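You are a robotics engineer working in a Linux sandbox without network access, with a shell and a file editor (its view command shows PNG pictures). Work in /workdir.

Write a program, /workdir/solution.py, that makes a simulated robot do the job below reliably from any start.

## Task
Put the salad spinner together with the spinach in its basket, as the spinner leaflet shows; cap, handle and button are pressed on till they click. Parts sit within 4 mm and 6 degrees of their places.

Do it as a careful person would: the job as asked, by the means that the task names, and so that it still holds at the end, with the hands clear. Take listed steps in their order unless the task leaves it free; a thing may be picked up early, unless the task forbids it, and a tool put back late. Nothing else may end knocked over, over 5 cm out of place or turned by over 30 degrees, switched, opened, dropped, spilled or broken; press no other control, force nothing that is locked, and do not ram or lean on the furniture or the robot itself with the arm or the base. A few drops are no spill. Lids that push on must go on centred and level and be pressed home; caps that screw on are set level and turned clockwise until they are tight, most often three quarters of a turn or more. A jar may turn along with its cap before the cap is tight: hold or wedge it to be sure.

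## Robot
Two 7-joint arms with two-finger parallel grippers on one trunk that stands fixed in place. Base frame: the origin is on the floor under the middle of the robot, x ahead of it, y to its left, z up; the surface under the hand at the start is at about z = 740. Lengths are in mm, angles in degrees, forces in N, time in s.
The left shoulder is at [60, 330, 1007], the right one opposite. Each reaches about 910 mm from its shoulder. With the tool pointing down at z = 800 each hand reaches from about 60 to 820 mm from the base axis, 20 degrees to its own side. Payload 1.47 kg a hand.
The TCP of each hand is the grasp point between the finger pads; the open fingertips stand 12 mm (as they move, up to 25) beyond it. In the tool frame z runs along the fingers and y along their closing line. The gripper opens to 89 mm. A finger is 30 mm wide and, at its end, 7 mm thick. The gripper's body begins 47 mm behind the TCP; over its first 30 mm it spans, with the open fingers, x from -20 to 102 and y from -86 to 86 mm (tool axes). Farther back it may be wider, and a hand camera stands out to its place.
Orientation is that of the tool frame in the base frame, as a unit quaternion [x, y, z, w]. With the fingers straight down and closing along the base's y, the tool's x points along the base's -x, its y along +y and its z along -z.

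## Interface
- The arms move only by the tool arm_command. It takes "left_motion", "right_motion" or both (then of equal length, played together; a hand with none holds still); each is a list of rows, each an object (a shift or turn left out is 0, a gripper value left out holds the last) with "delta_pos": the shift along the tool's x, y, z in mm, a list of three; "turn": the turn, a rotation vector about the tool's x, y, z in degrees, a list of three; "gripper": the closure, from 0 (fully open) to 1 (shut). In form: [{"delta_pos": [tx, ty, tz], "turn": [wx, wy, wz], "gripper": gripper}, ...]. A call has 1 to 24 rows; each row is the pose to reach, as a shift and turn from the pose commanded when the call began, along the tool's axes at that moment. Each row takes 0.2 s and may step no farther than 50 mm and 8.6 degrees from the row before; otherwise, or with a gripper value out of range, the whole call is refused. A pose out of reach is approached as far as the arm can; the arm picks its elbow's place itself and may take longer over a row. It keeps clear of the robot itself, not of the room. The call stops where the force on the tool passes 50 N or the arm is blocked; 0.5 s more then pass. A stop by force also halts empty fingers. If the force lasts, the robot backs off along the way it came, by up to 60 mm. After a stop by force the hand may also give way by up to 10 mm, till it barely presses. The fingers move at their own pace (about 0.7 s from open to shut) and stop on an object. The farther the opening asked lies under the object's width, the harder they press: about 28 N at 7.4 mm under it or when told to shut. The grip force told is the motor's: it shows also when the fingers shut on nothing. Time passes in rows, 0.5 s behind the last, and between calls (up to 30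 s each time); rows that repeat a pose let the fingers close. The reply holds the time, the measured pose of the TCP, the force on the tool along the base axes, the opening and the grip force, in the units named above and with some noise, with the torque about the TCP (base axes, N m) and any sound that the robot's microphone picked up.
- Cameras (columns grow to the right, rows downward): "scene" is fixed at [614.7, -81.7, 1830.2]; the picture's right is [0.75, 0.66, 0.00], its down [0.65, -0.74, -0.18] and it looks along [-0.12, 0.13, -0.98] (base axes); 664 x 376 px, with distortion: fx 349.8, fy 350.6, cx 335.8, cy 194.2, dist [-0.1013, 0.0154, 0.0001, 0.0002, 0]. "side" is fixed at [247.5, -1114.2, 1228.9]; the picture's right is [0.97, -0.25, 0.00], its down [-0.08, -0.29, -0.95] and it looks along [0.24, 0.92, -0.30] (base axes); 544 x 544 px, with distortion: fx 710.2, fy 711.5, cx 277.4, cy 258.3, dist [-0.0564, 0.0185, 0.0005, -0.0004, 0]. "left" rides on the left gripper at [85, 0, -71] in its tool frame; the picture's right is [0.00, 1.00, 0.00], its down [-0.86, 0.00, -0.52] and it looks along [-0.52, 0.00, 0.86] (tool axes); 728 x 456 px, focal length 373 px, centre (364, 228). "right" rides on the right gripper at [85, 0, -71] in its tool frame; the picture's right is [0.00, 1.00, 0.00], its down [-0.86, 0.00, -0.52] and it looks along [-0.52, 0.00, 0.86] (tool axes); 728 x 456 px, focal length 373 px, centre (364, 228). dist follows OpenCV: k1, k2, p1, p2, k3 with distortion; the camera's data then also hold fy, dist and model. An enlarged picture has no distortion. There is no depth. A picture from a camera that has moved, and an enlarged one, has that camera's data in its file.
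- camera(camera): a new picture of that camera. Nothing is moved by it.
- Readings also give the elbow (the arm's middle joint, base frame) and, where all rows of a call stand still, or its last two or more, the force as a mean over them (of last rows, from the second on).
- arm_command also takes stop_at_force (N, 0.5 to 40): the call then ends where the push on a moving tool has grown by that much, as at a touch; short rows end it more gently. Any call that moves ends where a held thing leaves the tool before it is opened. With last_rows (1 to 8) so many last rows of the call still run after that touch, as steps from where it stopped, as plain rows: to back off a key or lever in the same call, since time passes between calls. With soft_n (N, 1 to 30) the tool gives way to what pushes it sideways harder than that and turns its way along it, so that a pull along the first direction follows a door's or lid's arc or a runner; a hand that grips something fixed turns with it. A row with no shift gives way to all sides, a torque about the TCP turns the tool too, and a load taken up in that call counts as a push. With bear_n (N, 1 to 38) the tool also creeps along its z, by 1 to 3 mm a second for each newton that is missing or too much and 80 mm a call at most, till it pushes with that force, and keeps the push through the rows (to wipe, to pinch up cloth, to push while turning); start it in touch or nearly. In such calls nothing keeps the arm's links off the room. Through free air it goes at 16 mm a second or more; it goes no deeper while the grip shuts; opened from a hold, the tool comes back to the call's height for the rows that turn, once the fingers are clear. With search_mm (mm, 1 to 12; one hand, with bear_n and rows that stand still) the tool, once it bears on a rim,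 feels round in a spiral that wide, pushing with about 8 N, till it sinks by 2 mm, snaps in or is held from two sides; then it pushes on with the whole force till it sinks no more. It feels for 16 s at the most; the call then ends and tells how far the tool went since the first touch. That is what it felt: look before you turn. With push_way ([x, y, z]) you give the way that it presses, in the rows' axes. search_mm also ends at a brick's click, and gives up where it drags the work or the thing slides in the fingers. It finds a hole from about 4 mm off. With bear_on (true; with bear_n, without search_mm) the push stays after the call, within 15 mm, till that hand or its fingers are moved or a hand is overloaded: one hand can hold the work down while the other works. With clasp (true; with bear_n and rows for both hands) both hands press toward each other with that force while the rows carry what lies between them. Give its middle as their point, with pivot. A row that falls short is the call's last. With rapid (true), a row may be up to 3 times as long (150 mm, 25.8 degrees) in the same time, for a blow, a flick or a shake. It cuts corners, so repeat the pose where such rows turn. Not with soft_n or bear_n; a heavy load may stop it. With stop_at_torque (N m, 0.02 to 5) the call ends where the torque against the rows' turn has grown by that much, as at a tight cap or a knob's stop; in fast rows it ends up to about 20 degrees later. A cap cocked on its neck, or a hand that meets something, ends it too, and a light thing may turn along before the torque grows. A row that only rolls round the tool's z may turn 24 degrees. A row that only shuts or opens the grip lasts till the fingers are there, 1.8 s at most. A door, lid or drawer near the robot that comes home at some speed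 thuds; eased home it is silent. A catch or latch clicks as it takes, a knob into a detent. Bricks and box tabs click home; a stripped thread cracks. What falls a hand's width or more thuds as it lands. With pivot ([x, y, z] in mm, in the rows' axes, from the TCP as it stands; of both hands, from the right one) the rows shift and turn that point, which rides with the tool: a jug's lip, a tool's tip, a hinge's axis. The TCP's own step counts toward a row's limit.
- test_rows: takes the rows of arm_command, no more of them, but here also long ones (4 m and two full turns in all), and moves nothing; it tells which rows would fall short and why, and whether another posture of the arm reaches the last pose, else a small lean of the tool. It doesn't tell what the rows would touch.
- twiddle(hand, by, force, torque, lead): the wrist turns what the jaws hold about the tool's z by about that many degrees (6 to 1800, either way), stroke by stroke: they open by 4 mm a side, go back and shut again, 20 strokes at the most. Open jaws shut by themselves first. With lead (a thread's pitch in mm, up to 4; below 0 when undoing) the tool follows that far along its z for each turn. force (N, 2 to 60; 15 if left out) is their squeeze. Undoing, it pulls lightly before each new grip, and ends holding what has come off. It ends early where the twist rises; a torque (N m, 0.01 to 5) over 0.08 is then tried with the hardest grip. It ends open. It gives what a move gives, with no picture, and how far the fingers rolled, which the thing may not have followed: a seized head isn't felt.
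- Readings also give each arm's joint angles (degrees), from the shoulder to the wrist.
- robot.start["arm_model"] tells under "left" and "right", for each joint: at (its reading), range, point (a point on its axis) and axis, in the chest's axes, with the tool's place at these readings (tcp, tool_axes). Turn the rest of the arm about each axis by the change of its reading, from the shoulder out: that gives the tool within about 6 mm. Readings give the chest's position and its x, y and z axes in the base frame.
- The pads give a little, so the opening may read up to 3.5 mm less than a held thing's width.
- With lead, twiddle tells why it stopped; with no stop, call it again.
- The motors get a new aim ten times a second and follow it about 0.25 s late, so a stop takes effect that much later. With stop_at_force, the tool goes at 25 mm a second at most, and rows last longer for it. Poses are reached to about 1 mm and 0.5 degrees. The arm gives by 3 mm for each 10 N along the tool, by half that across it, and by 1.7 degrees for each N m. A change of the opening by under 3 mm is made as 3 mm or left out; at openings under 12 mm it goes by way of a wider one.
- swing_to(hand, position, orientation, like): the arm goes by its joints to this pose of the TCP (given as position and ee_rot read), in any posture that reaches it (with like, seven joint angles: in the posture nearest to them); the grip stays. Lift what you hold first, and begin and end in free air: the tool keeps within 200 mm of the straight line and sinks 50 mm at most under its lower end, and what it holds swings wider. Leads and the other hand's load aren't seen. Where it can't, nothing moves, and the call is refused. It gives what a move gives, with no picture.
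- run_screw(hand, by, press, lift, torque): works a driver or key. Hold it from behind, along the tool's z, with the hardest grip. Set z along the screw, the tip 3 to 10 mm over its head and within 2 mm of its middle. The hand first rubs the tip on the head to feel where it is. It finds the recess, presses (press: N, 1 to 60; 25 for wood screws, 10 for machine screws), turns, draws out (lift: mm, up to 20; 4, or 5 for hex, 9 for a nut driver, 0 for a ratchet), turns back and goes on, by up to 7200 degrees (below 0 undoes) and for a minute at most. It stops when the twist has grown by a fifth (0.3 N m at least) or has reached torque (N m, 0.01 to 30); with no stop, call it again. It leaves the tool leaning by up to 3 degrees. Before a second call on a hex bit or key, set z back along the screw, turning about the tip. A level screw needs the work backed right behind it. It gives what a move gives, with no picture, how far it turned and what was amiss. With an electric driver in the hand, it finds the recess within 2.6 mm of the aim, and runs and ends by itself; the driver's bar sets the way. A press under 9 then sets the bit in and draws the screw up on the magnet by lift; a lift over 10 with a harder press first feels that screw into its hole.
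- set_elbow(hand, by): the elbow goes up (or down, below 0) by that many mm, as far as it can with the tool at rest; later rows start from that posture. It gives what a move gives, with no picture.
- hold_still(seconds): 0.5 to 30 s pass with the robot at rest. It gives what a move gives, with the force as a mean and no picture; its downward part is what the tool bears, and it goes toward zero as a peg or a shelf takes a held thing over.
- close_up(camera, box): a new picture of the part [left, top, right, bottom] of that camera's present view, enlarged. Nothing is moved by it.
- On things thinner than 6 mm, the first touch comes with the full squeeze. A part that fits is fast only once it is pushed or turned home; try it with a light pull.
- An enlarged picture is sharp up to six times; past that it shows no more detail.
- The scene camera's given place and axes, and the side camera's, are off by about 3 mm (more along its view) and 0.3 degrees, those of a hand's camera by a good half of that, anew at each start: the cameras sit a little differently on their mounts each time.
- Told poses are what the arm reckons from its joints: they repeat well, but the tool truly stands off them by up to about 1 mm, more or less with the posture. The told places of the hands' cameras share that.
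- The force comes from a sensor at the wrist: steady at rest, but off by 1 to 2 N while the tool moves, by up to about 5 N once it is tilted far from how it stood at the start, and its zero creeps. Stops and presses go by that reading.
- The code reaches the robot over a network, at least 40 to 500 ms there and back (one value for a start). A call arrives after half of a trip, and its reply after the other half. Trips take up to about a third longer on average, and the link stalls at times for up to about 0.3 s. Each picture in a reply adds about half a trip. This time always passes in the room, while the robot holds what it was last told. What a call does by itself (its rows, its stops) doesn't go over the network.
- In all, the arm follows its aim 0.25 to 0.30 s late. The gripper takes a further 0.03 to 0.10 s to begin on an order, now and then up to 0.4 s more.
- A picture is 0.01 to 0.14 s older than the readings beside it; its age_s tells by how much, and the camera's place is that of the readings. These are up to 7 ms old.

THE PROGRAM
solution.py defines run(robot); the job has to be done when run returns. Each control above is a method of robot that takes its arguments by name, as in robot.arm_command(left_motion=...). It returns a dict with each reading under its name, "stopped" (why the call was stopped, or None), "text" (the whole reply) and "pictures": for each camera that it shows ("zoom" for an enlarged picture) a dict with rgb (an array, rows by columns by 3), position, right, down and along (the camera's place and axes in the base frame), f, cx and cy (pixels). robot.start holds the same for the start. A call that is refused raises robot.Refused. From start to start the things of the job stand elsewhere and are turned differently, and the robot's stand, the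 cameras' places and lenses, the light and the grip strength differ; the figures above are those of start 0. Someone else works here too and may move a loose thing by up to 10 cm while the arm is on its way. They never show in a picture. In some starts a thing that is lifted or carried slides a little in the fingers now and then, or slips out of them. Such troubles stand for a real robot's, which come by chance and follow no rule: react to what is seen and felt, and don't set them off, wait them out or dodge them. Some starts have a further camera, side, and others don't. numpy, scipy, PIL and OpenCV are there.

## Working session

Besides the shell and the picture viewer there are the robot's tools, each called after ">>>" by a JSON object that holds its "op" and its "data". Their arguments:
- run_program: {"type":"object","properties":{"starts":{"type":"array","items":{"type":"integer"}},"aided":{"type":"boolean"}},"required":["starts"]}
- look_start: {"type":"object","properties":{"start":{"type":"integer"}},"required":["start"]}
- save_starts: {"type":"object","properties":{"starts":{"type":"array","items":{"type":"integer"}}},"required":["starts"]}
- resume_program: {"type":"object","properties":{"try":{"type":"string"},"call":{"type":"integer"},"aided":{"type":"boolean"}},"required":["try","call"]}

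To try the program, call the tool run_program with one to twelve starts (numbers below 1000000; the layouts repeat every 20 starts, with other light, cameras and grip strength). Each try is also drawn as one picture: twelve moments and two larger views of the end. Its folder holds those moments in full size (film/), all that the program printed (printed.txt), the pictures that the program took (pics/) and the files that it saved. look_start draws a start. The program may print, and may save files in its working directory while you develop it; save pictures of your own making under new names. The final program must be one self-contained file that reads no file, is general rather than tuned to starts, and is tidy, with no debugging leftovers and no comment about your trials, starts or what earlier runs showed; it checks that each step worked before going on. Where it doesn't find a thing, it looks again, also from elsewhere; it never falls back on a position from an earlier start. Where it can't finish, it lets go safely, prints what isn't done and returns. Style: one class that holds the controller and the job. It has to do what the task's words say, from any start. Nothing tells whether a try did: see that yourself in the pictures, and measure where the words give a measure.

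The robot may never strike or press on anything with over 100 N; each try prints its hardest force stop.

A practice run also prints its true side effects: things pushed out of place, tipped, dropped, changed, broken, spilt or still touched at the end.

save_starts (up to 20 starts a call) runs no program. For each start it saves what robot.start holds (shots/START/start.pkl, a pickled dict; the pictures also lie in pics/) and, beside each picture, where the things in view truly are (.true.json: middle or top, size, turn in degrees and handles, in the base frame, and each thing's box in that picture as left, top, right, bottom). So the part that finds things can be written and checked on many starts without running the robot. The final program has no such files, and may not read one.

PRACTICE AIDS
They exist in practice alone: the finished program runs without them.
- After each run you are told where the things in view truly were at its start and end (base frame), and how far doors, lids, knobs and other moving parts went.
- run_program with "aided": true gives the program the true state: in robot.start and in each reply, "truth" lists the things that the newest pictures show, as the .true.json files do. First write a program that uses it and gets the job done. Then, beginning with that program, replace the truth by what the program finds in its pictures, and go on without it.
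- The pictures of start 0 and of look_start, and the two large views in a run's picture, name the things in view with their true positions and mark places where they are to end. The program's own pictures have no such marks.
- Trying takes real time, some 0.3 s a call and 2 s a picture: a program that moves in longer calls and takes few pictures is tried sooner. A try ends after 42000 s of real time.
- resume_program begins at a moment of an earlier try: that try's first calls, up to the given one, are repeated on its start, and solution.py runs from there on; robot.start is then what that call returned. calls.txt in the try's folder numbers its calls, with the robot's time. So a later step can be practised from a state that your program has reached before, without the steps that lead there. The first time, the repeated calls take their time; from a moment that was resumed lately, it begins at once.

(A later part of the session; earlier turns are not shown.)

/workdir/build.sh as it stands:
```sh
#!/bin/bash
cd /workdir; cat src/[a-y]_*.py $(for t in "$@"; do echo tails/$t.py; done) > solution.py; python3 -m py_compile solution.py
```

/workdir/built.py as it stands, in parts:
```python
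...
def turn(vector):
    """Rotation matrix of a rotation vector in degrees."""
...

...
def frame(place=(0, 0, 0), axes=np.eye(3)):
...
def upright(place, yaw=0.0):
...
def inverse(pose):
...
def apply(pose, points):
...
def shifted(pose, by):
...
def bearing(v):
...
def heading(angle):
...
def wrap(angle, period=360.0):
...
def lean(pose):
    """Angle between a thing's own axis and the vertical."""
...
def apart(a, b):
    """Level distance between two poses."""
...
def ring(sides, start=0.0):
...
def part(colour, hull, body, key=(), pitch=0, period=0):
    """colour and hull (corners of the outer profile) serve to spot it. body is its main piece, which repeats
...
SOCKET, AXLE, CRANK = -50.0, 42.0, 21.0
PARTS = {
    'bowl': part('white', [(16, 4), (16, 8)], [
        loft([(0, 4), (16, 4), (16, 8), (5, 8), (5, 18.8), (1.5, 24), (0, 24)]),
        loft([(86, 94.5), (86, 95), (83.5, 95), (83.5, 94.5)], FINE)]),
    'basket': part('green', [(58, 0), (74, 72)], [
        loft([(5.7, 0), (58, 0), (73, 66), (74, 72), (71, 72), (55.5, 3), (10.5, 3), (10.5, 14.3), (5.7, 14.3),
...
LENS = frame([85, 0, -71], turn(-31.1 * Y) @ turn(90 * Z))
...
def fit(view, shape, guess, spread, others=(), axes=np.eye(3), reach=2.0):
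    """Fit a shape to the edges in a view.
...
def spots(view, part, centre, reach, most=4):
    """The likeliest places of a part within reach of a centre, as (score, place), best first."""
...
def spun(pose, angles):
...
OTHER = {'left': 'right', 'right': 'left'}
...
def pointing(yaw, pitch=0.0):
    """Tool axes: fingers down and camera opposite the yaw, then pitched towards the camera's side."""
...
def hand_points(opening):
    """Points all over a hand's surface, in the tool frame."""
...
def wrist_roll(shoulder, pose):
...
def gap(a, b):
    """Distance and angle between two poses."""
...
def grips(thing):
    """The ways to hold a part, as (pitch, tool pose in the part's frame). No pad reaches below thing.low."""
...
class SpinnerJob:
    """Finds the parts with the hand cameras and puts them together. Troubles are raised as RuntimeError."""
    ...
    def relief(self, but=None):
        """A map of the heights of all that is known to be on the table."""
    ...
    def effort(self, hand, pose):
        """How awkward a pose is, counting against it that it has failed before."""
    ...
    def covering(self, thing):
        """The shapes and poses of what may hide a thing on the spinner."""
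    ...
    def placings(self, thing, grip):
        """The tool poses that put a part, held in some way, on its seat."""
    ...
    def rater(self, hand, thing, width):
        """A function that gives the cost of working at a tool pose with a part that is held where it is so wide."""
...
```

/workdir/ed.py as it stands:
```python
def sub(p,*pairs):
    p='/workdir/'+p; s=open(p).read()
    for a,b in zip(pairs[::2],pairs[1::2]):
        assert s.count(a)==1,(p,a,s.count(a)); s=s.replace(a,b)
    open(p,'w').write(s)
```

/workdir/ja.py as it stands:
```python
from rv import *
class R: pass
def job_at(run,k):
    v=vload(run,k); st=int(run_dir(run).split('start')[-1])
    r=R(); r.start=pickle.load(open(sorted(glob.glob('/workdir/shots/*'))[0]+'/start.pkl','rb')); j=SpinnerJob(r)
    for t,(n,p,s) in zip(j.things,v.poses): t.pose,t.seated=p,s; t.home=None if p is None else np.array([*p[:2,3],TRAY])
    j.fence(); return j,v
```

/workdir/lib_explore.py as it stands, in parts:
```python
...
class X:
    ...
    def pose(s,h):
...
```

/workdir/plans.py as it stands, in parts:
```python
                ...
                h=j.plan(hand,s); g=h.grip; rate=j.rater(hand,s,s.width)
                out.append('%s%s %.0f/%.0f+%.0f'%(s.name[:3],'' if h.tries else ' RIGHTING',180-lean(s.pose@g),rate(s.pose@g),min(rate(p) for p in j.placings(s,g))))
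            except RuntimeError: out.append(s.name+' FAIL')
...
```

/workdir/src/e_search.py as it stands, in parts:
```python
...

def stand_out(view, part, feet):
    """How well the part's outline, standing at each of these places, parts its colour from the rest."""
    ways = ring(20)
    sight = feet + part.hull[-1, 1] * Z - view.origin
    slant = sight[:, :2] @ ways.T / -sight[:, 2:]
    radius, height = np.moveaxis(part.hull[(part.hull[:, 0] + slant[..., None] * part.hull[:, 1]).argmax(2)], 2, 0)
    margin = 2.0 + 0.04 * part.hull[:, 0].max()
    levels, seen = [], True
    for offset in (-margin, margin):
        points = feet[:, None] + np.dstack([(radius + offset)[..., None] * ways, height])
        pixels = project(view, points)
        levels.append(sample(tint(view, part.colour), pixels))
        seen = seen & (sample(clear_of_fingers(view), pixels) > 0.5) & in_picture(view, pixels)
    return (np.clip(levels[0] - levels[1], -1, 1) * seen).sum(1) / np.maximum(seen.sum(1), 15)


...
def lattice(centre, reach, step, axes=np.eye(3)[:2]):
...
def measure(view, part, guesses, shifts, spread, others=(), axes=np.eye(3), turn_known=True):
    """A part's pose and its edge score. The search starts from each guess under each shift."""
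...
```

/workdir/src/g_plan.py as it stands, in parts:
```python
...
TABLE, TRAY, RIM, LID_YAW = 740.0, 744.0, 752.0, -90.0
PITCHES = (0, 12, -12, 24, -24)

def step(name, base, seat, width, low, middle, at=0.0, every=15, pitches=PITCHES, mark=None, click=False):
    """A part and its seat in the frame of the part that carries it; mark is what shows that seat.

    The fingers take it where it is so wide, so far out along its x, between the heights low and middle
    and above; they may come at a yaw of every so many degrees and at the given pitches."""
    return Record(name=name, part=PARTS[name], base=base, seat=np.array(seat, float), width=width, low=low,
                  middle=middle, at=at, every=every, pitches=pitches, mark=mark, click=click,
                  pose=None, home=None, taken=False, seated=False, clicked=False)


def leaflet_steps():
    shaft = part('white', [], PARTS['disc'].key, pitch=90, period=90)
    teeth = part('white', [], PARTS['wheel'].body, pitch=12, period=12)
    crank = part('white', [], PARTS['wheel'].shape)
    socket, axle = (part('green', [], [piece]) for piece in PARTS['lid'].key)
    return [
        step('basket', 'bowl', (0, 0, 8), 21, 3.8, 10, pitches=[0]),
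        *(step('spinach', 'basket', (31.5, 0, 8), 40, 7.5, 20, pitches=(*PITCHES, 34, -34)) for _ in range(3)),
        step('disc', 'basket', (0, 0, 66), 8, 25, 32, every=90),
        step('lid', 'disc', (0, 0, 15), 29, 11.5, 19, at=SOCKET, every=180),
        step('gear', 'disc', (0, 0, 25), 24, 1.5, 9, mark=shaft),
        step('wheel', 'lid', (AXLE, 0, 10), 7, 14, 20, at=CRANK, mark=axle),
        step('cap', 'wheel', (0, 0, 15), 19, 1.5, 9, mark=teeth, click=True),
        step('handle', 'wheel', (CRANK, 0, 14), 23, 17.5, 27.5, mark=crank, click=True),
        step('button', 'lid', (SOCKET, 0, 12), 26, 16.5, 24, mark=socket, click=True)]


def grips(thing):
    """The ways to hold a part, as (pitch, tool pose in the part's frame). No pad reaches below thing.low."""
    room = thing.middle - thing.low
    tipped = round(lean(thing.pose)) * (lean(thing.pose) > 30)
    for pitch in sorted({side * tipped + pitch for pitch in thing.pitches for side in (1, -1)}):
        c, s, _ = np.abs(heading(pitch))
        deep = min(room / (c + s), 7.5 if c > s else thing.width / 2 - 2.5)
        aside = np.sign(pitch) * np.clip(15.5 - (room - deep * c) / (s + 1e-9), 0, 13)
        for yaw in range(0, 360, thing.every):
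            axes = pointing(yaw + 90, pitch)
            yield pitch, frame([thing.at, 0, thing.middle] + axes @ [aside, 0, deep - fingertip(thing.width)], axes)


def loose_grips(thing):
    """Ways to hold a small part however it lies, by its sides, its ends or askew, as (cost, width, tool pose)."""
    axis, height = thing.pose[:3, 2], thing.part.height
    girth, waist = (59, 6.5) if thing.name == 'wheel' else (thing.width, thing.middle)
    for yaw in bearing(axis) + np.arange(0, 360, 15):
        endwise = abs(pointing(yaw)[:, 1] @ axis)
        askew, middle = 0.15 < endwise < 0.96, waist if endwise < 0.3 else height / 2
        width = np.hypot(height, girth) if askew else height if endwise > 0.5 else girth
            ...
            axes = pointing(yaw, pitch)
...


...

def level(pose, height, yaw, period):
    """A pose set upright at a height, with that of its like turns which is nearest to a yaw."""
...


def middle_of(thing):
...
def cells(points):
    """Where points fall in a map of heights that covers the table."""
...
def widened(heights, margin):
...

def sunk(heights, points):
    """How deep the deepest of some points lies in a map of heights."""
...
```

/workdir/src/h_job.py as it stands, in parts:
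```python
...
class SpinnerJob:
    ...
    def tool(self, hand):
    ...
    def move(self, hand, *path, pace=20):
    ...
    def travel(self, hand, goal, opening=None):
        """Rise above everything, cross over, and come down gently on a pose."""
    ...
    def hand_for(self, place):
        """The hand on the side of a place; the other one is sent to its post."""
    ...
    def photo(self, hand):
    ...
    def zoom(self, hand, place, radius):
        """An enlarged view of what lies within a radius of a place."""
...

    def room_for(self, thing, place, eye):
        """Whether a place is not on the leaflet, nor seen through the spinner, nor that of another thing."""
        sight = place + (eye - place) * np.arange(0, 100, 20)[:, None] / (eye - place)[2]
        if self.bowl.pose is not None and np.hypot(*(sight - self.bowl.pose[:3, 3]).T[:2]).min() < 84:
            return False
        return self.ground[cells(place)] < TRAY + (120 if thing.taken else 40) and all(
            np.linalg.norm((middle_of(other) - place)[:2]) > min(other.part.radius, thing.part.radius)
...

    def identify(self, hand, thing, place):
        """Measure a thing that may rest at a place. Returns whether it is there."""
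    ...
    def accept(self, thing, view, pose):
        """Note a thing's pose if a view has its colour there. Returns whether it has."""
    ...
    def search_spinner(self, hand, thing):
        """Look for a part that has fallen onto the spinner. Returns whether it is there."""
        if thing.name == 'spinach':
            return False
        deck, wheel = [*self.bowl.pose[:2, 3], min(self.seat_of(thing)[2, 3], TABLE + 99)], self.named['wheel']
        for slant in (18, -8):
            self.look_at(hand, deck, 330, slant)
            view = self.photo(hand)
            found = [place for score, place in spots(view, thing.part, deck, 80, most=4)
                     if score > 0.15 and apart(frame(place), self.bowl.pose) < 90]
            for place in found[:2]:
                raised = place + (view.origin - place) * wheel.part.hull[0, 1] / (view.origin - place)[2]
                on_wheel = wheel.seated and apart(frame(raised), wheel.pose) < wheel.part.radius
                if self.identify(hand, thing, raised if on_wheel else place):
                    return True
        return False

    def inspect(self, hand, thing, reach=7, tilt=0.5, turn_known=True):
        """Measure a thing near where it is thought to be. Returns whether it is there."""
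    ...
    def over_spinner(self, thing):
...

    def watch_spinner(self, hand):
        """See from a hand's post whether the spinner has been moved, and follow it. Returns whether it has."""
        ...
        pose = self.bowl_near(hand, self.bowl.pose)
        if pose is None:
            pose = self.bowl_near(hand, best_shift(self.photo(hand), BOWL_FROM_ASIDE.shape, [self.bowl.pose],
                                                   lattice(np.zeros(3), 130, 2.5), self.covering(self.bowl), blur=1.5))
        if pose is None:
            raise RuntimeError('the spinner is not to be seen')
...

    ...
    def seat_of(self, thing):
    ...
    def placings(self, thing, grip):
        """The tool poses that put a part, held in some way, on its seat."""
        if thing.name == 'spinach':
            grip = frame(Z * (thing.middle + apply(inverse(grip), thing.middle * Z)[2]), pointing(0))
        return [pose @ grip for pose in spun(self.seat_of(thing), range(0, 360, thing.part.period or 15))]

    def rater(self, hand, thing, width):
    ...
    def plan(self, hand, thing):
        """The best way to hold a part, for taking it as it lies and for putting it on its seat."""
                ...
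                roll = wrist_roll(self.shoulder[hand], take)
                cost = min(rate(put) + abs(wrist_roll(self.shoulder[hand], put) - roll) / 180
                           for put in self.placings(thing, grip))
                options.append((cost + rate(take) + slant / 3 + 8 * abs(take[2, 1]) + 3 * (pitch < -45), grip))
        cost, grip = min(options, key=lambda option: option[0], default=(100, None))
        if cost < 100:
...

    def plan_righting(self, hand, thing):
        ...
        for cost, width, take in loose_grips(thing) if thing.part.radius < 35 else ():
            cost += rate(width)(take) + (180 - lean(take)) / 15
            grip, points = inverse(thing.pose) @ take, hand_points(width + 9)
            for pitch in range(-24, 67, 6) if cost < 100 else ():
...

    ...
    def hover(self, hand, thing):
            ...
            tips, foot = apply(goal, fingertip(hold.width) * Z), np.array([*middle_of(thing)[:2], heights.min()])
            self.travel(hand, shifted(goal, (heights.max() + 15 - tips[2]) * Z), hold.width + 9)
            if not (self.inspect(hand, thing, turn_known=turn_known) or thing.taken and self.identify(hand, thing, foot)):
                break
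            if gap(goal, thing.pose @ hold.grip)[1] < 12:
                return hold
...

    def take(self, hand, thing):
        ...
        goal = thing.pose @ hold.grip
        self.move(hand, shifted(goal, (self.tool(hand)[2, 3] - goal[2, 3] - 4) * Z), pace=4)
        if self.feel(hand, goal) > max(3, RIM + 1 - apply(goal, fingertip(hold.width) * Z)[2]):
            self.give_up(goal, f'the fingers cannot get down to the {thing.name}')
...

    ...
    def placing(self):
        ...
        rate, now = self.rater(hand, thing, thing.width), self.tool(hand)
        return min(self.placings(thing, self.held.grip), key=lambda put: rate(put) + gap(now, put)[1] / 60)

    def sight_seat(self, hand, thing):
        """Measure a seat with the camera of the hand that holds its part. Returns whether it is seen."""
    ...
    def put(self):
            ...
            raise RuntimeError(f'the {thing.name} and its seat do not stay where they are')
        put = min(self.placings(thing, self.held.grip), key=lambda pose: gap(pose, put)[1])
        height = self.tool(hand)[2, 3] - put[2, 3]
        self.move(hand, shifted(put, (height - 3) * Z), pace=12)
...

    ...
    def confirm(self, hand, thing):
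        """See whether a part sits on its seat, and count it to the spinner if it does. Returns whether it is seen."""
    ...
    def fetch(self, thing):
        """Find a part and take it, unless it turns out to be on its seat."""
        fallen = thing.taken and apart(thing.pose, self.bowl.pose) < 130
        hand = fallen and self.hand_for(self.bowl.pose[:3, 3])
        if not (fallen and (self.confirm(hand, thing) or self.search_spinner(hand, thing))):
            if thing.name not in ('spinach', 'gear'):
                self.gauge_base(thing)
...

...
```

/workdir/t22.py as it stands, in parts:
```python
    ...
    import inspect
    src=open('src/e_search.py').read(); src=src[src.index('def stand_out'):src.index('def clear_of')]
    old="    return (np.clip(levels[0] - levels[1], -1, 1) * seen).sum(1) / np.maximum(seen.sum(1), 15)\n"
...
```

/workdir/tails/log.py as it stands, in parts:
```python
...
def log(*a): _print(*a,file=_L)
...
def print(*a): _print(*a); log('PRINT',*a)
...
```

```bash
cd /workdir; cat > e1.py <<'EOF'
from ed import sub
sub('src/e_search.py','''def stand_out(view, part, feet):
    """How well the part's outline, standing at each of these places, parts its colour from the rest."""
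    ways = ring(20)
    sight = feet + part.hull[-1, 1] * Z - view.origin
    slant = sight[:, :2] @ ways.T / -sight[:, 2:]
''','''def stand_out(view, part, feet, axes=np.eye(3)):
    """How well the part's outline, with its foot at each of these places, parts its colour from the rest."""
    ways = ring(20)
    sight = (feet - view.origin) @ axes + part.hull[-1, 1] * Z
    slant = sight[:, :2] @ ways.T / -sight[:, 2:]
''','''        points = feet[:, None] + np.dstack([(radius + offset)[..., None] * ways, height])
''','''        points = feet[:, None] + np.dstack([(radius + offset)[..., None] * ways, height]) @ axes.T
''')
sub('src/g_plan.py','''def sunk(heights, points):''','''def perches(view, part, heights, centre):
    """The poses in which a large part, resting at any slant on a map of heights, stands out best in a view."""
    heights, found = widened(heights, 4), []
    coarse = part.cloud[np.unique(np.round(part.cloud / [10, 10, 200]), axis=0, return_index=True)[1]]
    for slant in [0 * X, *(tilt * heading(yaw) for tilt in range(12, 61, 12) for yaw in range(0, 360, 24))]:
        axes, feet = turn(slant), lattice(centre, 100 + part.radius, 6)
        points = coarse @ axes.T
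        feet[:, 2] = (heights[cells(feet[:, None] + points)].T - points[:, 2]).max(1)
        scores = stand_out(view, part, feet, axes)
        found.append((scores.max(), frame(feet[scores.argmax()], axes)))
    return [pose for _, pose in sorted(found, key=lambda perch: -perch[0])[:8]]


def sunk(heights, points):''')
EOF
python3 e1.py; cat > t41.py <<'EOF'
from ja import *
import time
def err(v,name,pose):
    t=[t for t in v.truth if t['name'].endswith(name)][0]
    return '%s %.0f/%s'%((apply(pose,PARTS[name].height/2*Z)-t['centre']).round(),lean(pose),t['tilt'])
for run,name,ks in [('034_start1','lid',[125,127]),('034_start7','lid',[145,147]),('034_start1','disc',[96,99,106]),('034_start7','disc',[116,127])]:
  for k in ks:
    j,v=job_at(run,k); t=j.named[name]; t0=time.time()
    P=perches(v,t.part,j.relief(but=t),j.bowl.pose[:3,3]); t1=time.time()
    print(run,name,k,'%.1fs'%(t1-t0),*['%.2f %s'%(stand_out(v,t.part,p[None,:3,3],p[:3,:3])[0],err(v,name,p)) for p in P[:3]],sep=' | ')
    R=[]
    for p in P:
        q=fit(v,t.part.body,p,[8,8,12,8,8,0],j.covering(t),reach=7)
        R.append(measure(v,t.part,[q],np.zeros((1,3)),[3,3,5,4,4,5],j.covering(t),turn_known=False))
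    print('    ',*['%.2f'%s for q,s in R],err(v,name,max(R,key=lambda r:r[1])[0]),'%.1fs'%(time.time()-t1))
EOF
python3 t41.py
```

```text
034_start1 | lid | 125 | 4.9s | 0.60 [-0.  5.  9.] 36/38 | 0.50 [ 4. -4. 20.] 24/38 | 0.45 [ 7. -9. 24.] 24/38
     0.60 0.40 0.29 0.28 0.35 0.25 0.18 0.24 [1. 3. 1.] 37/38 6.5s
034_start1 | lid | 127 | 5.0s | 0.68 [-0. -1.  9.] 36/38 | 0.65 [-5.  8. 11.] 48/38 | 0.61 [ 4. -4. 20.] 24/38
     0.78 0.50 0.46 0.48 0.39 0.45 0.44 0.32 [-0.  1. -0.] 38/38 6.4s
034_start7 | lid | 145 | 5.0s | 0.86 [ 8. -3.  3.] 24/17 | 0.81 [-0.  6. 10.] 12/17 | 0.75 [-0. -4.  5.] 24/17
     0.78 0.78 0.78 0.43 0.56 0.78 0.37 0.78 [0. 0. 1.] 17/17 6.5s
034_start7 | lid | 147 | 5.0s | 0.97 [-0. -4.  5.] 24/17 | 0.77 [ 1.  0. 10.] 12/17 | 0.76 [2. 3. 7.] 24/17
     0.83 0.83 0.83 0.83 0.83 0.60 0.83 0.51 [0. 0. 0.] 17/17 6.5s
034_start1 | disc | 96 | 3.0s | 0.73 [  66. -121.  111.] 36/15 | 0.73 [ 14. -35. 100.] 24/15 | 0.68 [  69. -121.  113.] 48/15
     0.10 0.11 0.09 0.17 0.05 0.09 0.10 0.16 [  19. -325.   49.] 59/15 2.4s
034_start1 | disc | 99 | 3.0s | 0.70 [ 7.  2. 50.] 36/15 | 0.70 [ -3. -81. 127.] 60/15 | 0.66 [ -5. -12.  55.] 24/15
     0.18 0.12 0.29 0.01 0.32 0.03 0.07 0.30 [ 1. -4. 45.] 18/15 2.4s
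034_start1 | disc | 106 | 2.9s | 0.71 [  71. -135.  129.] 48/4 | 0.69 [ -0. -32.  66.] 24/4 | 0.66 [ -23. -303.   95.] 36/4
     0.09 0.24 0.16 0.10 0.20 0.07 0.30 0.00 [  4. -35.  68.] 17/4 2.4s
034_start7 | disc | 116 | 3.0s | 1.00 [-1. -4. 19.] 12/15 | 0.94 [ 3. -5. 21.] 12/15 | 0.88 [ 2. -0. 12.] 24/15
     0.73 0.73 0.73 0.73 0.26 0.73 0.73 0.51 [-0.  0.  2.] 15/15 2.4s
034_start7 | disc | 127 | 3.0s | 0.74 [ -39. -146.  118.] 60/6 | 0.72 [-148. -104.    7.] 12/6 | 0.71 [-146. -297.   28.] 12/6
     0.03 0.00 0.06 -0.03 0.00 0.24 -0.05 0.03 [-168.  -73.   -1.] 14/6 2.4s
```

```bash
cd /workdir; python3 rv.py 3 0.55 034_start1:96 99 106 034_start7:116 127 147
```

```text
(no output)
```

View /workdir/v.png

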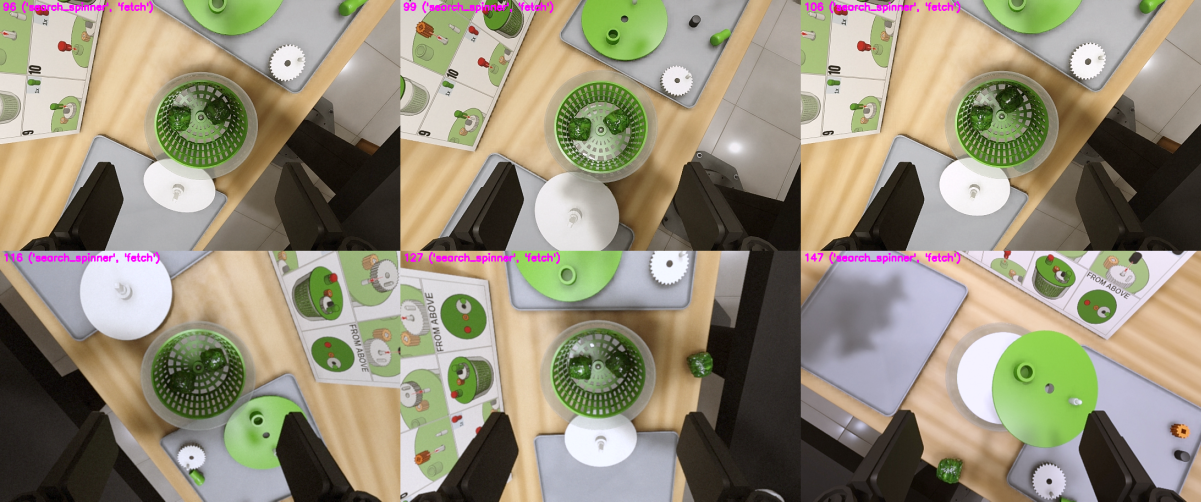

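```bash
cd /workdir; cat > t40.py <<'EOF'
from ja import *
j,v=job_at('034_start7',72)
t=j.steps[3]; B=j.named['basket'].pose
for g_ in (100,105,110,115,120):
  out=[]
  for free in (0,90,180,270):
    for b,s in zip(j.steps[1:3],(1,-1)): b.pose=upright(B[:3,3]+33*heading(free+s*g_)+3*Z)
    t.seat=31.5*heading(free-bearing(B[:3,0]))+8*Z
    rate=j.rater('left',t,40); G=[g for p,g in grips(t) if p==0][0]
    r=[rate(p) for p in j.placings(t,G)]; out.append((sum(x<100 for x in r),int(min(r))))
  print(g_,out)
EOF
python3 t40.py
```

```text
100 [(np.int64(0), 100), (np.int64(2), 12), (np.int64(2), 12), (np.int64(2), 12)]
105 [(np.int64(2), 4), (np.int64(2), 4), (np.int64(2), 4), (np.int64(2), 4)]
110 [(np.int64(2), 4), (np.int64(2), 4), (np.int64(2), 4), (np.int64(2), 4)]
115 [(np.int64(2), 4), (np.int64(2), 4), (np.int64(2), 4), (np.int64(2), 4)]
120 [(np.int64(2), 4), (np.int64(2), 4), (np.int64(2), 4), (np.int64(2), 4)]
```

```bash
cd /workdir; cat > e2.py <<'EOF'
from ed import sub
sub('src/g_plan.py','[:8]]','[:5]]',
'''    for pitch in sorted({side * tipped + pitch for pitch in thing.pitches for side in (1, -1)}):''',
'''    for pitch in sorted({side * tipped + pitch for pitch in thing.pitches for side in (1, 0, -1)}):''',
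'''def loose_grips(thing):''','''def way_out(thing, tool):
    """The shift, for each mm of height, that takes the open fingers off a part without brushing it."""
    way = thing.pose[:3, 2] if thing.part.radius > 35 else Z - tool[2, 1] * tool[:3, 1]
    return way / way[2]


def loose_grips(thing):''',
'''def level(pose, height, yaw, period):''','''def pose_among(view, part, guesses, others):
    """The best pose and edge score that can be had from some rough guesses."""
    poses = [fit(view, part.body, guess, [8, 8, 12, 8, 8, 0], others, reach=7) for guess in guesses]
    return max((measure(view, part, [pose], np.zeros((1, 3)), [3, 3, 5, 4, 4, 5 * bool(part.period)], others,
                        turn_known=False) for pose in poses), key=lambda found: found[1])


def level(pose, height, yaw, period):''')
sub('src/h_job.py','''        sight = place + (eye - place) * np.arange(0, 100, 20)[:, None] / (eye - place)[2]
        if self.bowl.pose is not None and np.hypot(*(sight - self.bowl.pose[:3, 3]).T[:2]).min() < 84:
            return False
''','''        if self.bowl.pose is not None and self.behind_spinner(place, eye):
            return False
''','''    def room_for(self, thing, place, eye):''','''    def behind_spinner(self, place, eye):
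        sight = place + (eye - place) * np.arange(0, 100, 20)[:, None] / (eye - place)[2]
        return np.hypot(*(sight - self.bowl.pose[:3, 3]).T[:2]).min() < 84

    def blind(self, thing, tool):
        """Whether the spinner hides a thing on the table from the camera of a hand just above a pose."""
        return not self.over_spinner(thing) and self.behind_spinner(middle_of(thing), (tool @ LENS)[:3, 3] + 30 * Z)

    def room_for(self, thing, place, eye):''',
'''            view = self.photo(hand)
            found = [place for score, place in spots(view, thing.part, deck, 80, most=4)
                     if score > 0.15 and apart(frame(place), self.bowl.pose) < 90]
            for place in found[:2]:
                raised = place + (view.origin - place) * wheel.part.hull[0, 1] / (view.origin - place)[2]
                on_wheel = wheel.seated and apart(frame(raised), wheel.pose) < wheel.part.radius
                if self.identify(hand, thing, raised if on_wheel else place):
                    return True
        return False
''','''            if (self.search_rim if thing.part.radius > 35 else self.search_deck)(hand, thing, deck):
                return True
        return False

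    def search_deck(self, hand, thing, deck):
        """Look for a small part on the lid or on the wheel."""
        view, wheel = self.photo(hand), self.named['wheel']
        found = [place for score, place in spots(view, thing.part, deck, 80, most=4)
                 if score > 0.15 and apart(frame(place), self.bowl.pose) < 90]
        for place in found[:2]:
            raised = place + (view.origin - place) * wheel.part.hull[0, 1] / (view.origin - place)[2]
            on_wheel = wheel.seated and apart(frame(raised), wheel.pose) < wheel.part.radius
            if self.identify(hand, thing, raised if on_wheel else place):
                return True
        return False

    def search_rim(self, hand, thing, deck):
        """Look for a large part that sits askew on the spinner or leans against it."""
        view, part, others = self.photo(hand), thing.part, self.covering(thing)
        pose, score = pose_among(view, part, perches(view, part, self.relief(but=thing), deck), others)
        if score < 0.35:
            return False
        view = self.zoom(hand, apply(pose, part.height / 2 * Z), part.radius + 30)
        pose, score = pose_among(view, part, [pose], others)
        return score > 0.5 and self.accept(thing, view, pose)
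''','''        deck, wheel = [*self.bowl.pose[:2, 3], min(self.seat_of(thing)[2, 3], TABLE + 99)], self.named['wheel']
''','''        deck = np.array([*self.bowl.pose[:2, 3], TABLE + 99])
''',
'''    def watch_spinner(self, hand):''','''    def watch_spinner(self, hand, needed=True):''',
'''        if pose is None:
            raise RuntimeError('the spinner is not to be seen')
        if apart(pose, self.bowl.pose) < 4:
''','''        if pose is None and needed:
            raise RuntimeError('the spinner is not to be seen')
        if pose is None or apart(pose, self.bowl.pose) < 4:
''',
'''        """The tool poses that put a part, held in some way, on its seat."""
        if thing.name == 'spinach':
            grip = frame(Z * (thing.middle + apply(inverse(grip), thing.middle * Z)[2]), pointing(0))
        return [pose @ grip for pose in spun(self.seat_of(thing), range(0, 360, thing.part.period or 15))]
''','''        """The ways to put a part, held in some way, on its seat, as (mm that it is let fall, tool pose)."""
        seats, falls = spun(self.seat_of(thing), range(0, 360, thing.part.period or 15)), [0]
        if thing.name == 'spinach':
            grip, falls = frame(Z * (thing.middle + apply(inverse(grip), thing.middle * Z)[2]), pointing(0)), [0, 26]
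        return [(fall, shifted(seat @ grip, fall * Z)) for fall in falls for seat in seats]
''','''                cost = min(rate(put) + abs(wrist_roll(self.shoulder[hand], put) - roll) / 180
                           for put in self.placings(thing, grip))
                options.append((cost + rate(take) + slant / 3 + 8 * abs(take[2, 1]) + 3 * (pitch < -45), grip))
''','''                cost = min(fall + rate(put) + abs(wrist_roll(self.shoulder[hand], put) - roll) / 180
                           for fall, put in self.placings(thing, grip))
                cost += rate(take) + 6 * self.blind(thing, take)
                options.append((cost + slant / 3 + 8 * abs(take[2, 1]) + 3 * (pitch < -45), grip))
''','''            cost += rate(width)(take) + (180 - lean(take)) / 15
''','''            cost += rate(width)(take) + 6 * self.blind(thing, take) + (180 - lean(take)) / 15
''','''        return min(self.placings(thing, self.held.grip), key=lambda put: rate(put) + gap(now, put)[1] / 60)
''','''        return min(self.placings(thing, self.held.grip),
                   key=lambda way: way[0] + rate(way[1]) + gap(now, way[1])[1] / 60)[1]
''','''        put = min(self.placings(thing, self.held.grip), key=lambda pose: gap(pose, put)[1])
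''','''        put = min((pose for _, pose in self.placings(thing, self.held.grip)), key=lambda pose: sum(gap(pose, put)))
''','''            self.travel(hand, shifted(goal, (heights.max() + 15 - tips[2]) * Z), hold.width + 9)
            if not (self.inspect(hand, thing, turn_known=turn_known) or thing.taken and self.identify(hand, thing, foot)):
                break
''','''            self.travel(hand, shifted(goal, (heights.max() + 15 - tips[2]) * way_out(thing, goal)), hold.width + 9)
            if not (self.blind(thing, goal) or self.inspect(hand, thing, turn_known=turn_known)
                    or thing.taken and self.identify(hand, thing, foot)):
                break
''','''        self.move(hand, shifted(goal, (self.tool(hand)[2, 3] - goal[2, 3] - 4) * Z), pace=4)
''','''        self.move(hand, shifted(goal, (self.tool(hand)[2, 3] - goal[2, 3] - 4) * way_out(thing, goal)), pace=4)
''','''        fallen = thing.taken and apart(thing.pose, self.bowl.pose) < 130
        hand = fallen and self.hand_for(self.bowl.pose[:3, 3])
        if not (fallen and (self.confirm(hand, thing) or self.search_spinner(hand, thing))):
''','''        fallen = thing.taken and apart(thing.pose, self.bowl.pose) < 115 + thing.part.radius
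        hand = fallen and self.hand_for(self.bowl.pose[:3, 3])
        if fallen:
            self.watch_spinner(OTHER[hand], needed=False)
        if not (fallen and (self.confirm(hand, thing) or self.search_spinner(hand, thing))):
''')
EOF
python3 e2.py; sed -i 's/min(rate(p) for p in j.placings(s,g))/min(f+rate(p) for f,p in j.placings(s,g))/' plans.py; (python3 plans.py 0 4 & python3 plans.py 10 14; wait) | cut -c1-220
```

```text
18 [609. -67.] bas 0/1+2 spi 24/0+8 spi 0/4+15 spi 0/0+12 dis 0/0+2 lid 0/0+0 gea 0/4+1 whe 0/0+4 cap 0/0+1 han 0/0+1 but 0/0+0 4s
0 [584.  96.] bas 0/0+1 spi 0/0+4 spi 0/0+4 spi 0/0+4 dis 0/0+0 lid 12/0+3 gea 0/0+3 whe 0/0+4 cap 0/0+1 han 0/0+0 but 12/0+1 5s
19 [427.  81.] bas 0/0+1 spi 0/0+4 spi 0/0+12 spi 0/0+12 dis 0/0+0 lid 0/0+0 gea 0/0+1 whe 0/0+4 cap 0/0+1 han 0/0+0 but 0/0+0 5s
1 [579.  27.] bas 0/0+1 spi 0/0+4 spi 0/0+12 spi 0/0+12 dis 0/0+0 lid 0/0+1 gea 0/0+1 whe 0/0+4 cap 0/0+1 han 0/0+0 but 0/0+1 5s
2 [498.  76.] bas 0/0+1 spi 0/0+4 spi 0/0+4 spi 0/0+4 dis 0/0+0 lid 0/0+1 gea 0/0+1 whe 0/0+4 cap 0/0+1 han 0/0+1 but 0/0+0 5s
10 [571. -12.] bas 0/0+1 spi 0/0+4 spi 0/0+12 spi 0/0+12 dis 0/0+0 lid 0/0+1 gea 0/0+1 whe 12/0+0 cap 0/0+1 han 0/0+1 but 0/0+0 5s
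3 [620.  25.] bas 0/0+1 spi 0/0+4 spi 0/0+12 spi 0/0+12 dis 0/0+0 lid 0/0+4 gea 0/0+2 whe 0/0+4 cap 0/0+1 han 0/0+1 but 12/0+0 5s
11 [602. -12.] bas 0/0+1 spi 0/2+4 spi 0/0+4 spi 0/0+4 dis 0/0+0 lid 0/0+1 gea 0/0+1 whe 0/0+4 cap 0/1+1 han 0/0+1 but 0/0+0 4s
```

```bash
cd /workdir; cat > tails/big.py <<'EOF'

DROPS={'basket':2,'spinach':2,'disc':3,'lid':3}
SKIP_SPINACH=0
_assemble=SpinnerJob.assemble
SpinnerJob.assemble=lambda self,t: _assemble(self,t) if t.name in DROPS else None
def print(*a): log('PRINT',*a)
EOF
cat > sm.sh <<'EOF'
#!/bin/bash
# sm.sh run : summary of drops, troubles and results
grep -nE "^(DROP|DONE|PRINT)" runs/$1*/log.txt | sed -E 's/runs.[0-9]+_start//; s/.?log.txt//; s/PRINT Trying again: //; s/ row [0-9]+ [0-9]+ from \[[^]]*\]//; s/ z [0-9.]+ err.*true//; s/\.0//g; s/DONE True/OK/; s/'"'"'//g' | grep -vE "lost\.|slipped out$2" | uniq -c -f1 | sed -E 's/^ +1 //; s/^ +//' | cut -c1-150
EOF
chmod +x sm.sh; ./build.sh log drop big
```

```text
(no output)
```

>>> {"op": "run_program", "data": {"starts": [14,15,18], "aided": true}}

```text
start 14: the program ran to its end; ended at 821 s after 366 calls; force stops 0; side effects: none; picture: runs/035_start14/film.png
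truly, at the start (base frame, mm): spinner bowl middle [590.0, 38.0, 788.0], turned -1.0 degrees; spinner basket middle [714.0, 248.0, 780.0], turned -90.0 degrees; bunch of fresh spinach middle [702.0, 414.0, 764.0], turned 86.0 degrees; bunch of fresh spinach middle [830.0, 439.0, 760.0], turned 82.0 degrees; bunch of fresh spinach middle [560.0, 185.0, 764.0], turned -56.0 degrees; drive disc middle [580.0, 352.0, 765.0], turned -90.0 degrees; spinner lid middle [701.0, -198.0, 760.0], turned -90.0 degrees; small gear middle [729.0, -352.0, 752.0], turned 41.0 degrees; crank wheel middle [548.0, -160.0, 757.0], turned -50.0 degrees; axle cap middle [683.0, -366.0, 751.0], turned -21.0 degrees; crank handle middle [520.0, -326.0, 755.0], turned 127.0 degrees; brake button middle [574.0, -315.0, 759.0], turned 160.0 degrees; grey tray middle [648.0, -240.0, 745.0], turned -90.0 degrees; grey tray middle [648.0, 300.0, 745.0], turned -90.0 degrees
truly, at the end (base frame, mm): spinner bowl middle [590.0, 38.0, 788.0], turned -1.0 degrees; spinner basket middle [591.0, 38.0, 784.0], turned -61.0 degrees; bunch of fresh spinach middle [599.0, 68.0, 771.0], turned 45.0 degrees; bunch of fresh spinach middle [553.0, 28.0, 771.0], turned 76.0 degrees; bunch of fresh spinach middle [607.0, 6.0, 771.0], turned 179.0 degrees; drive disc middle [590.0, 38.0, 835.0], turned -90.0 degrees; spinner lid middle [669.0, -113.0, 766.0], turned -89.0 degrees; small gear middle [729.0, -352.0, 752.0], turned 41.0 degrees; crank wheel middle [548.0, -160.0, 757.0], turned -50.0 degrees; axle cap middle [683.0, -366.0, 751.0], turned -21.0 degrees; crank handle middle [516.0, -328.0, 755.0], turned -165.0 degrees; brake button middle [574.0, -315.0, 759.0], turned 160.0 degrees; grey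 tray middle [648.0, 300.0, 745.0], turned -90.0 degrees; grey tray middle [648.0, -240.0, 745.0], turned -90.0 degrees; spinner leaflet middle [943.0, 135.0, 873.0], turned -86.0 degrees

start 15: the program ran to its end; ended at 781 s after 375 calls; force stops 0; side effects: none; picture: runs/035_start15/film.png
truly, at the start (base frame, mm): spinner bowl middle [458.0, 15.0, 788.0], turned -172.0 degrees; spinner basket middle [551.0, 225.0, 780.0], turned -91.0 degrees; bunch of fresh spinach middle [621.0, 360.0, 764.0], turned 58.0 degrees; bunch of fresh spinach middle [527.0, 353.0, 764.0], turned -31.0 degrees; bunch of fresh spinach middle [415.0, 216.0, 764.0], turned -164.0 degrees; drive disc middle [419.0, 331.0, 765.0], turned -91.0 degrees; spinner lid middle [551.0, -198.0, 760.0], turned -90.0 degrees; small gear middle [603.0, -340.0, 752.0], turned -90.0 degrees; crank wheel middle [398.0, -160.0, 757.0], turned -50.0 degrees; axle cap middle [412.0, -336.0, 751.0], turned 95.0 degrees; crank handle middle [367.0, -299.0, 755.0], turned -8.0 degrees; brake button middle [491.0, -354.0, 759.0], turned -48.0 degrees; grey tray middle [498.0, -240.0, 745.0], turned -90.0 degrees; grey tray middle [486.0, 278.0, 745.0], turned -91.0 degrees
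truly, at the end (base frame, mm): spinner bowl middle [458.0, 15.0, 788.0], turned -172.0 degrees; spinner basket middle [457.0, 14.0, 784.0], turned -96.0 degrees; bunch of fresh spinach middle [463.0, 49.0, 771.0], turned 29.0 degrees; bunch of fresh spinach middle [486.0, -2.0, 770.0], turned 6.0 degrees; bunch of fresh spinach middle [428.0, 7.0, 771.0], turned 166.0 degrees; drive disc middle [458.0, 15.0, 835.0], turned -89.0 degrees; spinner lid middle [527.0, -144.0, 765.0], turned -72.0 degrees; small gear middle [603.0, -340.0, 752.0], turned -90.0 degrees; crank wheel middle [398.0, -160.0, 757.0], turned -50.0 degrees; axle cap middle [412.0, -336.0, 751.0], turned 95.0 degrees; crank handle middle [367.0, -303.0, 755.0], turned -77.0 degrees; brake button middle [491.0, -354.0, 759.0], turned -48.0 degrees; grey tray middle [486.0, 278.0, 745.0], turned -91.0 degrees; grey tray middle [498.0, -240.0, 745.0], turned -90.0 degrees; spinner leaflet middle [794.0, -32.0, 873.0], turned -86.0 degrees

start 18: the program ran to its end; ended at 488 s after 305 calls; force stops 0; side effects: none; picture: runs/035_start18/film.png
truly, at the start (base frame, mm): spinner bowl middle [609.0, -67.0, 788.0], turned 6.0 degrees; spinner basket middle [714.0, 148.0, 780.0], turned -90.0 degrees; bunch of fresh spinach middle [822.0, 353.0, 760.0], turned -165.0 degrees; bunch of fresh spinach middle [756.0, 292.0, 764.0], turned -69.0 degrees; bunch of fresh spinach middle [553.0, 110.0, 764.0], turned 30.0 degrees; drive disc middle [580.0, 252.0, 765.0], turned -90.0 degrees; spinner lid middle [701.0, -298.0, 760.0], turned -90.0 degrees; small gear middle [753.0, -440.0, 752.0], turned -90.0 degrees; crank wheel middle [528.0, -243.0, 757.0], turned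 -112.0 degrees; axle cap middle [639.0, -459.0, 751.0], turned -17.0 degrees; crank handle middle [522.0, -330.0, 755.0], turned 145.0 degrees; brake button middle [701.0, -426.0, 759.0], turned 50.0 degrees; grey tray middle [648.0, 200.0, 745.0], turned -90.0 degrees
truly, at the end (base frame, mm): spinner bowl middle [608.0, -67.0, 788.0], turned 6.0 degrees; spinner basket middle [608.0, -67.0, 784.0], turned -106.0 degrees; bunch of fresh spinach middle [593.0, -31.0, 771.0], turned 153.0 degrees; bunch of fresh spinach middle [588.0, -95.0, 771.0], turned 136.0 degrees; bunch of fresh spinach middle [646.0, -57.0, 771.0], turned 22.0 degrees; drive disc middle [609.0, -68.0, 835.0], turned 180.0 degrees; spinner lid middle [609.0, -67.0, 846.0], turned -90.0 degrees; small gear middle [753.0, -441.0, 752.0], turned -90.0 degrees; crank wheel middle [528.0, -243.0, 757.0], turned -113.0 degrees; axle cap middle [639.0, -460.0, 751.0], turned -17.0 degrees; crank handle middle [522.0, -330.0, 755.0], turned 124.0 degrees; brake button middle [701.0, -427.0, 759.0], turned 49.0 degrees; grey tray middle [648.0, -341.0, 745.0], turned -90.0 degrees; grey tray middle [648.0, 200.0, 745.0], turned -90.0 degrees
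```

```bash
cd /workdir; ./sm.sh 035 | sed -E 's/\(\[[^]]*\], tilt, 0, r [0-9]{3}\),? ?//g'
```

```text
14:78:DROP basket r 0 [([590, 38, 784], tilt, 0, r 1)]
14:84:OK basket [590, 38, 784]
14:105:DROP spinach r 9 [([607, 6, 770], tilt, 91, r 37)]
14:112:OK spinach [607, 6, 770]
14:129:DROP spinach r 123 [([607, 6, 770], tilt, 91, r 37)]
14:186:OK spinach [607, 6, 770]
14:216:OK spinach [601, 6, 770]
14:233:DROP disc r 24 [([589, 91, 857], tilt, 4, r 53)]
14:267:OK disc [590, 38, 835]
14:290:DROP lid r 51 [([669, -113, 766], tilt, 4, r 171)]
10 14:304:there is no way to take the lid.
14:578:PRINT Stopped because there is no way to take the lid. Not yet in place: lid, gear, wheel, cap, handle, button
15:74:DROP basket r 117 [([511, 121, 869], tilt, 4, r 118)]
15:105:DROP basket r 67 [([474, 99, 871], tilt, 6, r 85)]
15:142:OK basket [459, 15, 784]
15:161:DROP spinach r 131 []
15:183:DROP spinach r 42 [([487, -1, 770], tilt, 90, r 33), ]
15:190:OK spinach [487, -1, 770]
15:199:the spinach is no longer where it was.
2 15:232:OK spinach [487, -1, 770]
15:278:DROP disc r 24 [([457, 23, 840], tilt, 12, r 8)]
15:313:OK disc [458, 14, 835]
15:341:DROP lid r 97 [([518, -130, 804], tilt, 36, r 157)]
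15:365:DROP lid r 60 [([537, -140, 765], tilt, 3, r 174)]
6 15:396:there is no way to take the lid.
15:503:DROP lid r 45 [([527, -144, 765], tilt, 3, r 173)]
2 15:517:there is no way to take the lid.
15:550:PRINT Stopped because there is no way to take the lid. Not yet in place: lid, gear, wheel, cap, handle, button
18:80:DROP basket r 73 [([641, 6, 871], tilt, 0, r 81)]
18:117:OK basket [607, -67, 784]
18:133:DROP spinach r 42 [([646, -58, 771], tilt, 90, r 42)]
18:140:OK spinach [646, -58, 771]
18:157:DROP spinach r 95 [([762, -177, 760], tilt, 90, r 190), ([646, -58, 771], tilt, 90, r 38)]
2 18:203:OK spinach [644, -54, 771]
18:255:DROP disc r 46 [([588, 100, 770], tilt, 4, r 165)]
18:279:DROP disc r 21 [([605, -57, 841], tilt, 12, r 8)]
18:314:OK disc [608, -67, 835]
18:336:DROP lid r 70 [([663, -195, 807], tilt, 38, r 139)]
18:360:DROP lid r 46 [([641, -133, 849], tilt, 15, r 73)]
18:393:OK lid [609, -67, 846]
18:394:PRINT The salad spinner is together.
```

```bash
cd /workdir; sed -n '291,304p' runs/035_start14/log.txt | cut -c1-150; sed -n '388,396p' runs/035_start15/log.txt | cut -c1-150
```

```text
PRINT Trying again: the lid has slipped out of the fingers.
  MEASURE bowl_near watch_spinner bowl #63 score 0.67 z 740.1 err [ 0.2 -1.9 -0.4] yaw 0.0 lean 0.0/0 true [590.0, 38.0, 788.0]
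222 369s r look_at/travel 5 [ 604.9   44.5 1047.8] yaw -150 lean 16 F [ 0.3 -0.3 -0.3] o 41.2 0.1 J 36 25 -2 76 -1 64 5 
223 371s r confirm/look_at/travel/set_fingers 1 [ 604.6   45.1 1049.7] yaw -150 lean 16 F [ 0.2 -0.3  0.1] o 88.8 0.1 J 36 25 -2 76 -1 64 5 
  MEASURE inspect confirm lid #64 score 0.27 z 829.0 err [-81.3 144.4  79.5] yaw 52.8 lean 0.3/4 true [669.0, -113.0, 766.0]
NOTDONE False lid z 875.2 err [-69.2 126.6 125.7] yaw -1.3 lean 0.2/4 true [669.0, -113.0, 766.0]
225 373s r look_at/travel 1 [ 607.3   48.3 1018.3] yaw -150 lean 13 F [ 0.1 -0.3 -0.3] o 88.8 0.0 J 36 28 -2 75 0 64 5 
  MEASURE <genexpr> pose_among lid #65 score 0.24 z 817.7 err [ 0.1 14.4 66.9] yaw -110.3 lean 22.6/4 true [669.0, -113.0, 766.0]
  MEASURE <genexpr> pose_among lid #65 score 0.25 z 811.7 err [-2.4 13.8 61.3] yaw 22.6 lean 19.8/4 true [669.0, -113.0, 766.0]
  MEASURE <genexpr> pose_among lid #65 score 0.77 z 750.4 err [-0.2 -1.6  0.9] yaw 0.0 lean 4.4/4 true [669.0, -113.0, 766.0]
  MEASURE <genexpr> pose_among lid #65 score 0.21 z 829.0 err [ 6.7 19.6 77.1] yaw -101.1 lean 31.0/4 true [669.0, -113.0, 766.0]
  MEASURE <genexpr> pose_among lid #65 score 0.20 z 855.6 err [ 11.6  28.3 102.5] yaw 16.3 lean 38.6/4 true [669.0, -113.0, 766.0]
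  MEASURE <genexpr> pose_among lid #66 score 0.80 z 750.4 err [-0.3 -1.4  0.9] yaw 0.0 lean 4.2/4 true [669.0, -113.0, 766.0]
PRINT Trying again: there is no way to take the lid.
  SPOTS search lid #85 40 0.09@499,-64 
  SPOTS search lid #85 330 0.92@538,-138 0.30@789,-131 0.22@716,-247 0.11@719,-16 0.06@549,-288 
  SPOTS identify lid #86 10 0.90@539,-141 
  MEASURE pose_near identify lid #86 score 0.66 z 743.8 err [ 1.3  0.7 -4.7] yaw -0.2 lean 0.2/3 true [537.0, -140.0, 765.0]
  MEASURE pose_near identify lid #86 score 0.79 z 750.9 err [0.5 1.1 2.3] yaw 0.4 lean 4.0/3 true [537.0, -140.0, 765.0]
  MEASURE pose_near identify lid #86 score 0.38 z 773.6 err [ 1.8  1.9 -7.9] yaw 168.1 lean 174.1/3 true [537.0, -140.0, 765.0]
  SPOTS review gear #85 5 0.98@604,-340 
  SPOTS review wheel #85 5 1.00@397,-160 
PRINT Trying again: there is no way to take the lid.
```

```bash
cd /workdir; cat > t42.py <<'EOF'
from ja import *
for run,k in (('035_start14',67),('035_start15',87)):
    j,v=job_at(run,k); t=j.named['lid']; print(t.pose[:3,3],lean(t.pose),j.leaflet_foot,j.bowl.pose[:3,3])
    for hand in ('right',):
        rate=j.rater(hand,t,t.width); H=j.relief(t); P=hand_points(38)
        for pitch,g in grips(t):
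            take=t.pose@g; W=apply(take,P); d=H[cells(W)]-W[:,2]
            print(hand,pitch,'yaw %.0f'%wrap(bearing(take[:3,1])-90),'take %.0f eff %.0f sunk %.0f at'%(rate(take),j.effort(hand,take),d.max()),P[d.argmax()].round(),'put',[int(rate(p)) for _,p in j.placings(t,g)])
EOF
python3 t42.py
```

```text
[ 668.63 -113.22  750.44] 4.170230221173091 772.6808344766747 [589.63  38.71 740.  ]
right -24 yaw 1 take 118 eff 6 sunk 13 at [ 79.  24. -63.] put [0]
right -24 yaw -179 take 200 eff 100 sunk -20 at [16. 26. 24.] put [200]
right -12 yaw 1 take 114 eff 2 sunk 8 at [ 14.  52. -34.] put [0]
right -12 yaw -179 take 104 eff 4 sunk 2 at [-14. -58. -34.] put [200]
right 0 yaw 1 take 115 eff 3 sunk 7 at [ 14.  52. -34.] put [2]
right 0 yaw -179 take 112 eff 0 sunk 7 at [-14. -52. -34.] put [1]
right 12 yaw 1 take 125 eff 25 sunk 2 at [ 14.  58. -34.] put [201]
right 12 yaw -179 take 112 eff 0 sunk 8 at [-14. -52. -34.] put [0]
right 24 yaw 1 take 212 eff 112 sunk -20 at [-16. -26.  24.] put [201]
right 24 yaw -179 take 118 eff 6 sunk 12 at [-14. -39. -34.] put [0]
[ 537.47 -137.78  750.87] 3.9961522945444723 641.5073979386965 [458.65  15.04 740.  ]
right -24 yaw 10 take 100 eff 100 sunk 24 at [ 14.  36. -22.] put [1]
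right -24 yaw -170 take 112 eff 0 sunk 5 at [  0. -58. -34.] put [1]
right -12 yaw 10 take 138 eff 26 sunk 5 at [  0.  52. -34.] put [1]
right -12 yaw -170 take 112 eff 0 sunk 6 at [  7. -58. -34.] put [1]
right 0 yaw 10 take 211 eff 99 sunk 8 at [  7.  45. -34.] put [1]
right 0 yaw -170 take 112 eff 0 sunk 8 at [ -7. -45. -34.] put [1]
right 12 yaw 10 take 100 eff 100 sunk 6 at [ -7.  58. -34.] put [2]
right 12 yaw -170 take 115 eff 3 sunk 5 at [  0. -52. -34.] put [1]
right 24 yaw 10 take 100 eff 100 sunk 5 at [  0.  58. -34.] put [2]
right 24 yaw -170 take 100 eff 100 sunk 24 at [-14. -36. -22.] put [1]
```

```bash
cd /workdir; cat > e3.py <<'EOF'
from ed import sub
sub('src/g_plan.py','''def step(name, base, seat, width, low, middle, at=0.0, every=15, pitches=PITCHES, mark=None, click=False):''',
'''def step(name, base, seat, width, low, middle, at=0.0, every=15, pitches=PITCHES, sag=0, mark=None, click=False):''',
'''    and above; they may come at a yaw of every so many degrees and at the given pitches."""''',
'''    and above; they may come at a yaw of every so many degrees and at the given pitches. sag is the
    cost of closing them along its y, about which its weight may turn it."""''',
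'''pitches=pitches, mark=mark''','''pitches=pitches, sag=sag, mark=mark''',
'''at=SOCKET, every=180)''','''at=SOCKET, sag=50)''')
sub('src/h_job.py','''                cost += rate(take) + 6 * self.blind(thing, take)
''','''                cost += rate(take) + 6 * self.blind(thing, take) + thing.sag * abs(grip[1, 1])
''')
EOF
python3 e3.py; cat > t42.py <<'EOF'
from ja import *
for run,k in (('035_start14',67),('035_start15',87),('034_start1',152)):
    j,v=job_at(run,k); t=j.named['lid']; h=j.plan('right',t); rate=j.rater('right',t,t.width)
    print(h.tries,h.grip[:3,1],180-lean(t.pose@h.grip),rate(t.pose@h.grip),[rate(p) for _,p in j.placings(t,h.grip)])
EOF
python3 t42.py; (python3 plans.py 0 10 & python3 plans.py 10 20; wait) | grep -oE "lid [^ ]*|FAIL|RIGHT" | tr '\n' ' '; ./build.sh log
```

```text
2 [ 0.97 -0.26  0.  ] 4.170230221173085 4.0 [np.float64(2.983367871530067)]
2 [ 0.97 -0.26  0.  ] 24.73778065517422 4.0 [np.float64(0.0)]
2 [ 1. -0.  0.] 37.02203534500998 0.0 [np.float64(0.0)]
lid 0/0+0 lid 12/0+3 lid 0/0+0 lid 0/0+1 lid 0/0+1 lid 0/0+1 lid 0/0+4 lid 0/0+1 lid 0/0+3 lid 0/0+1 lid 12/0+3 lid 12/0+2 lid 0/0+1 lid 0/0+2 lid 0/0+1 lid 0/0+1 lid 12/1+2 lid 0/0+0 lid 12/0+4 lid 0/0+0 
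```

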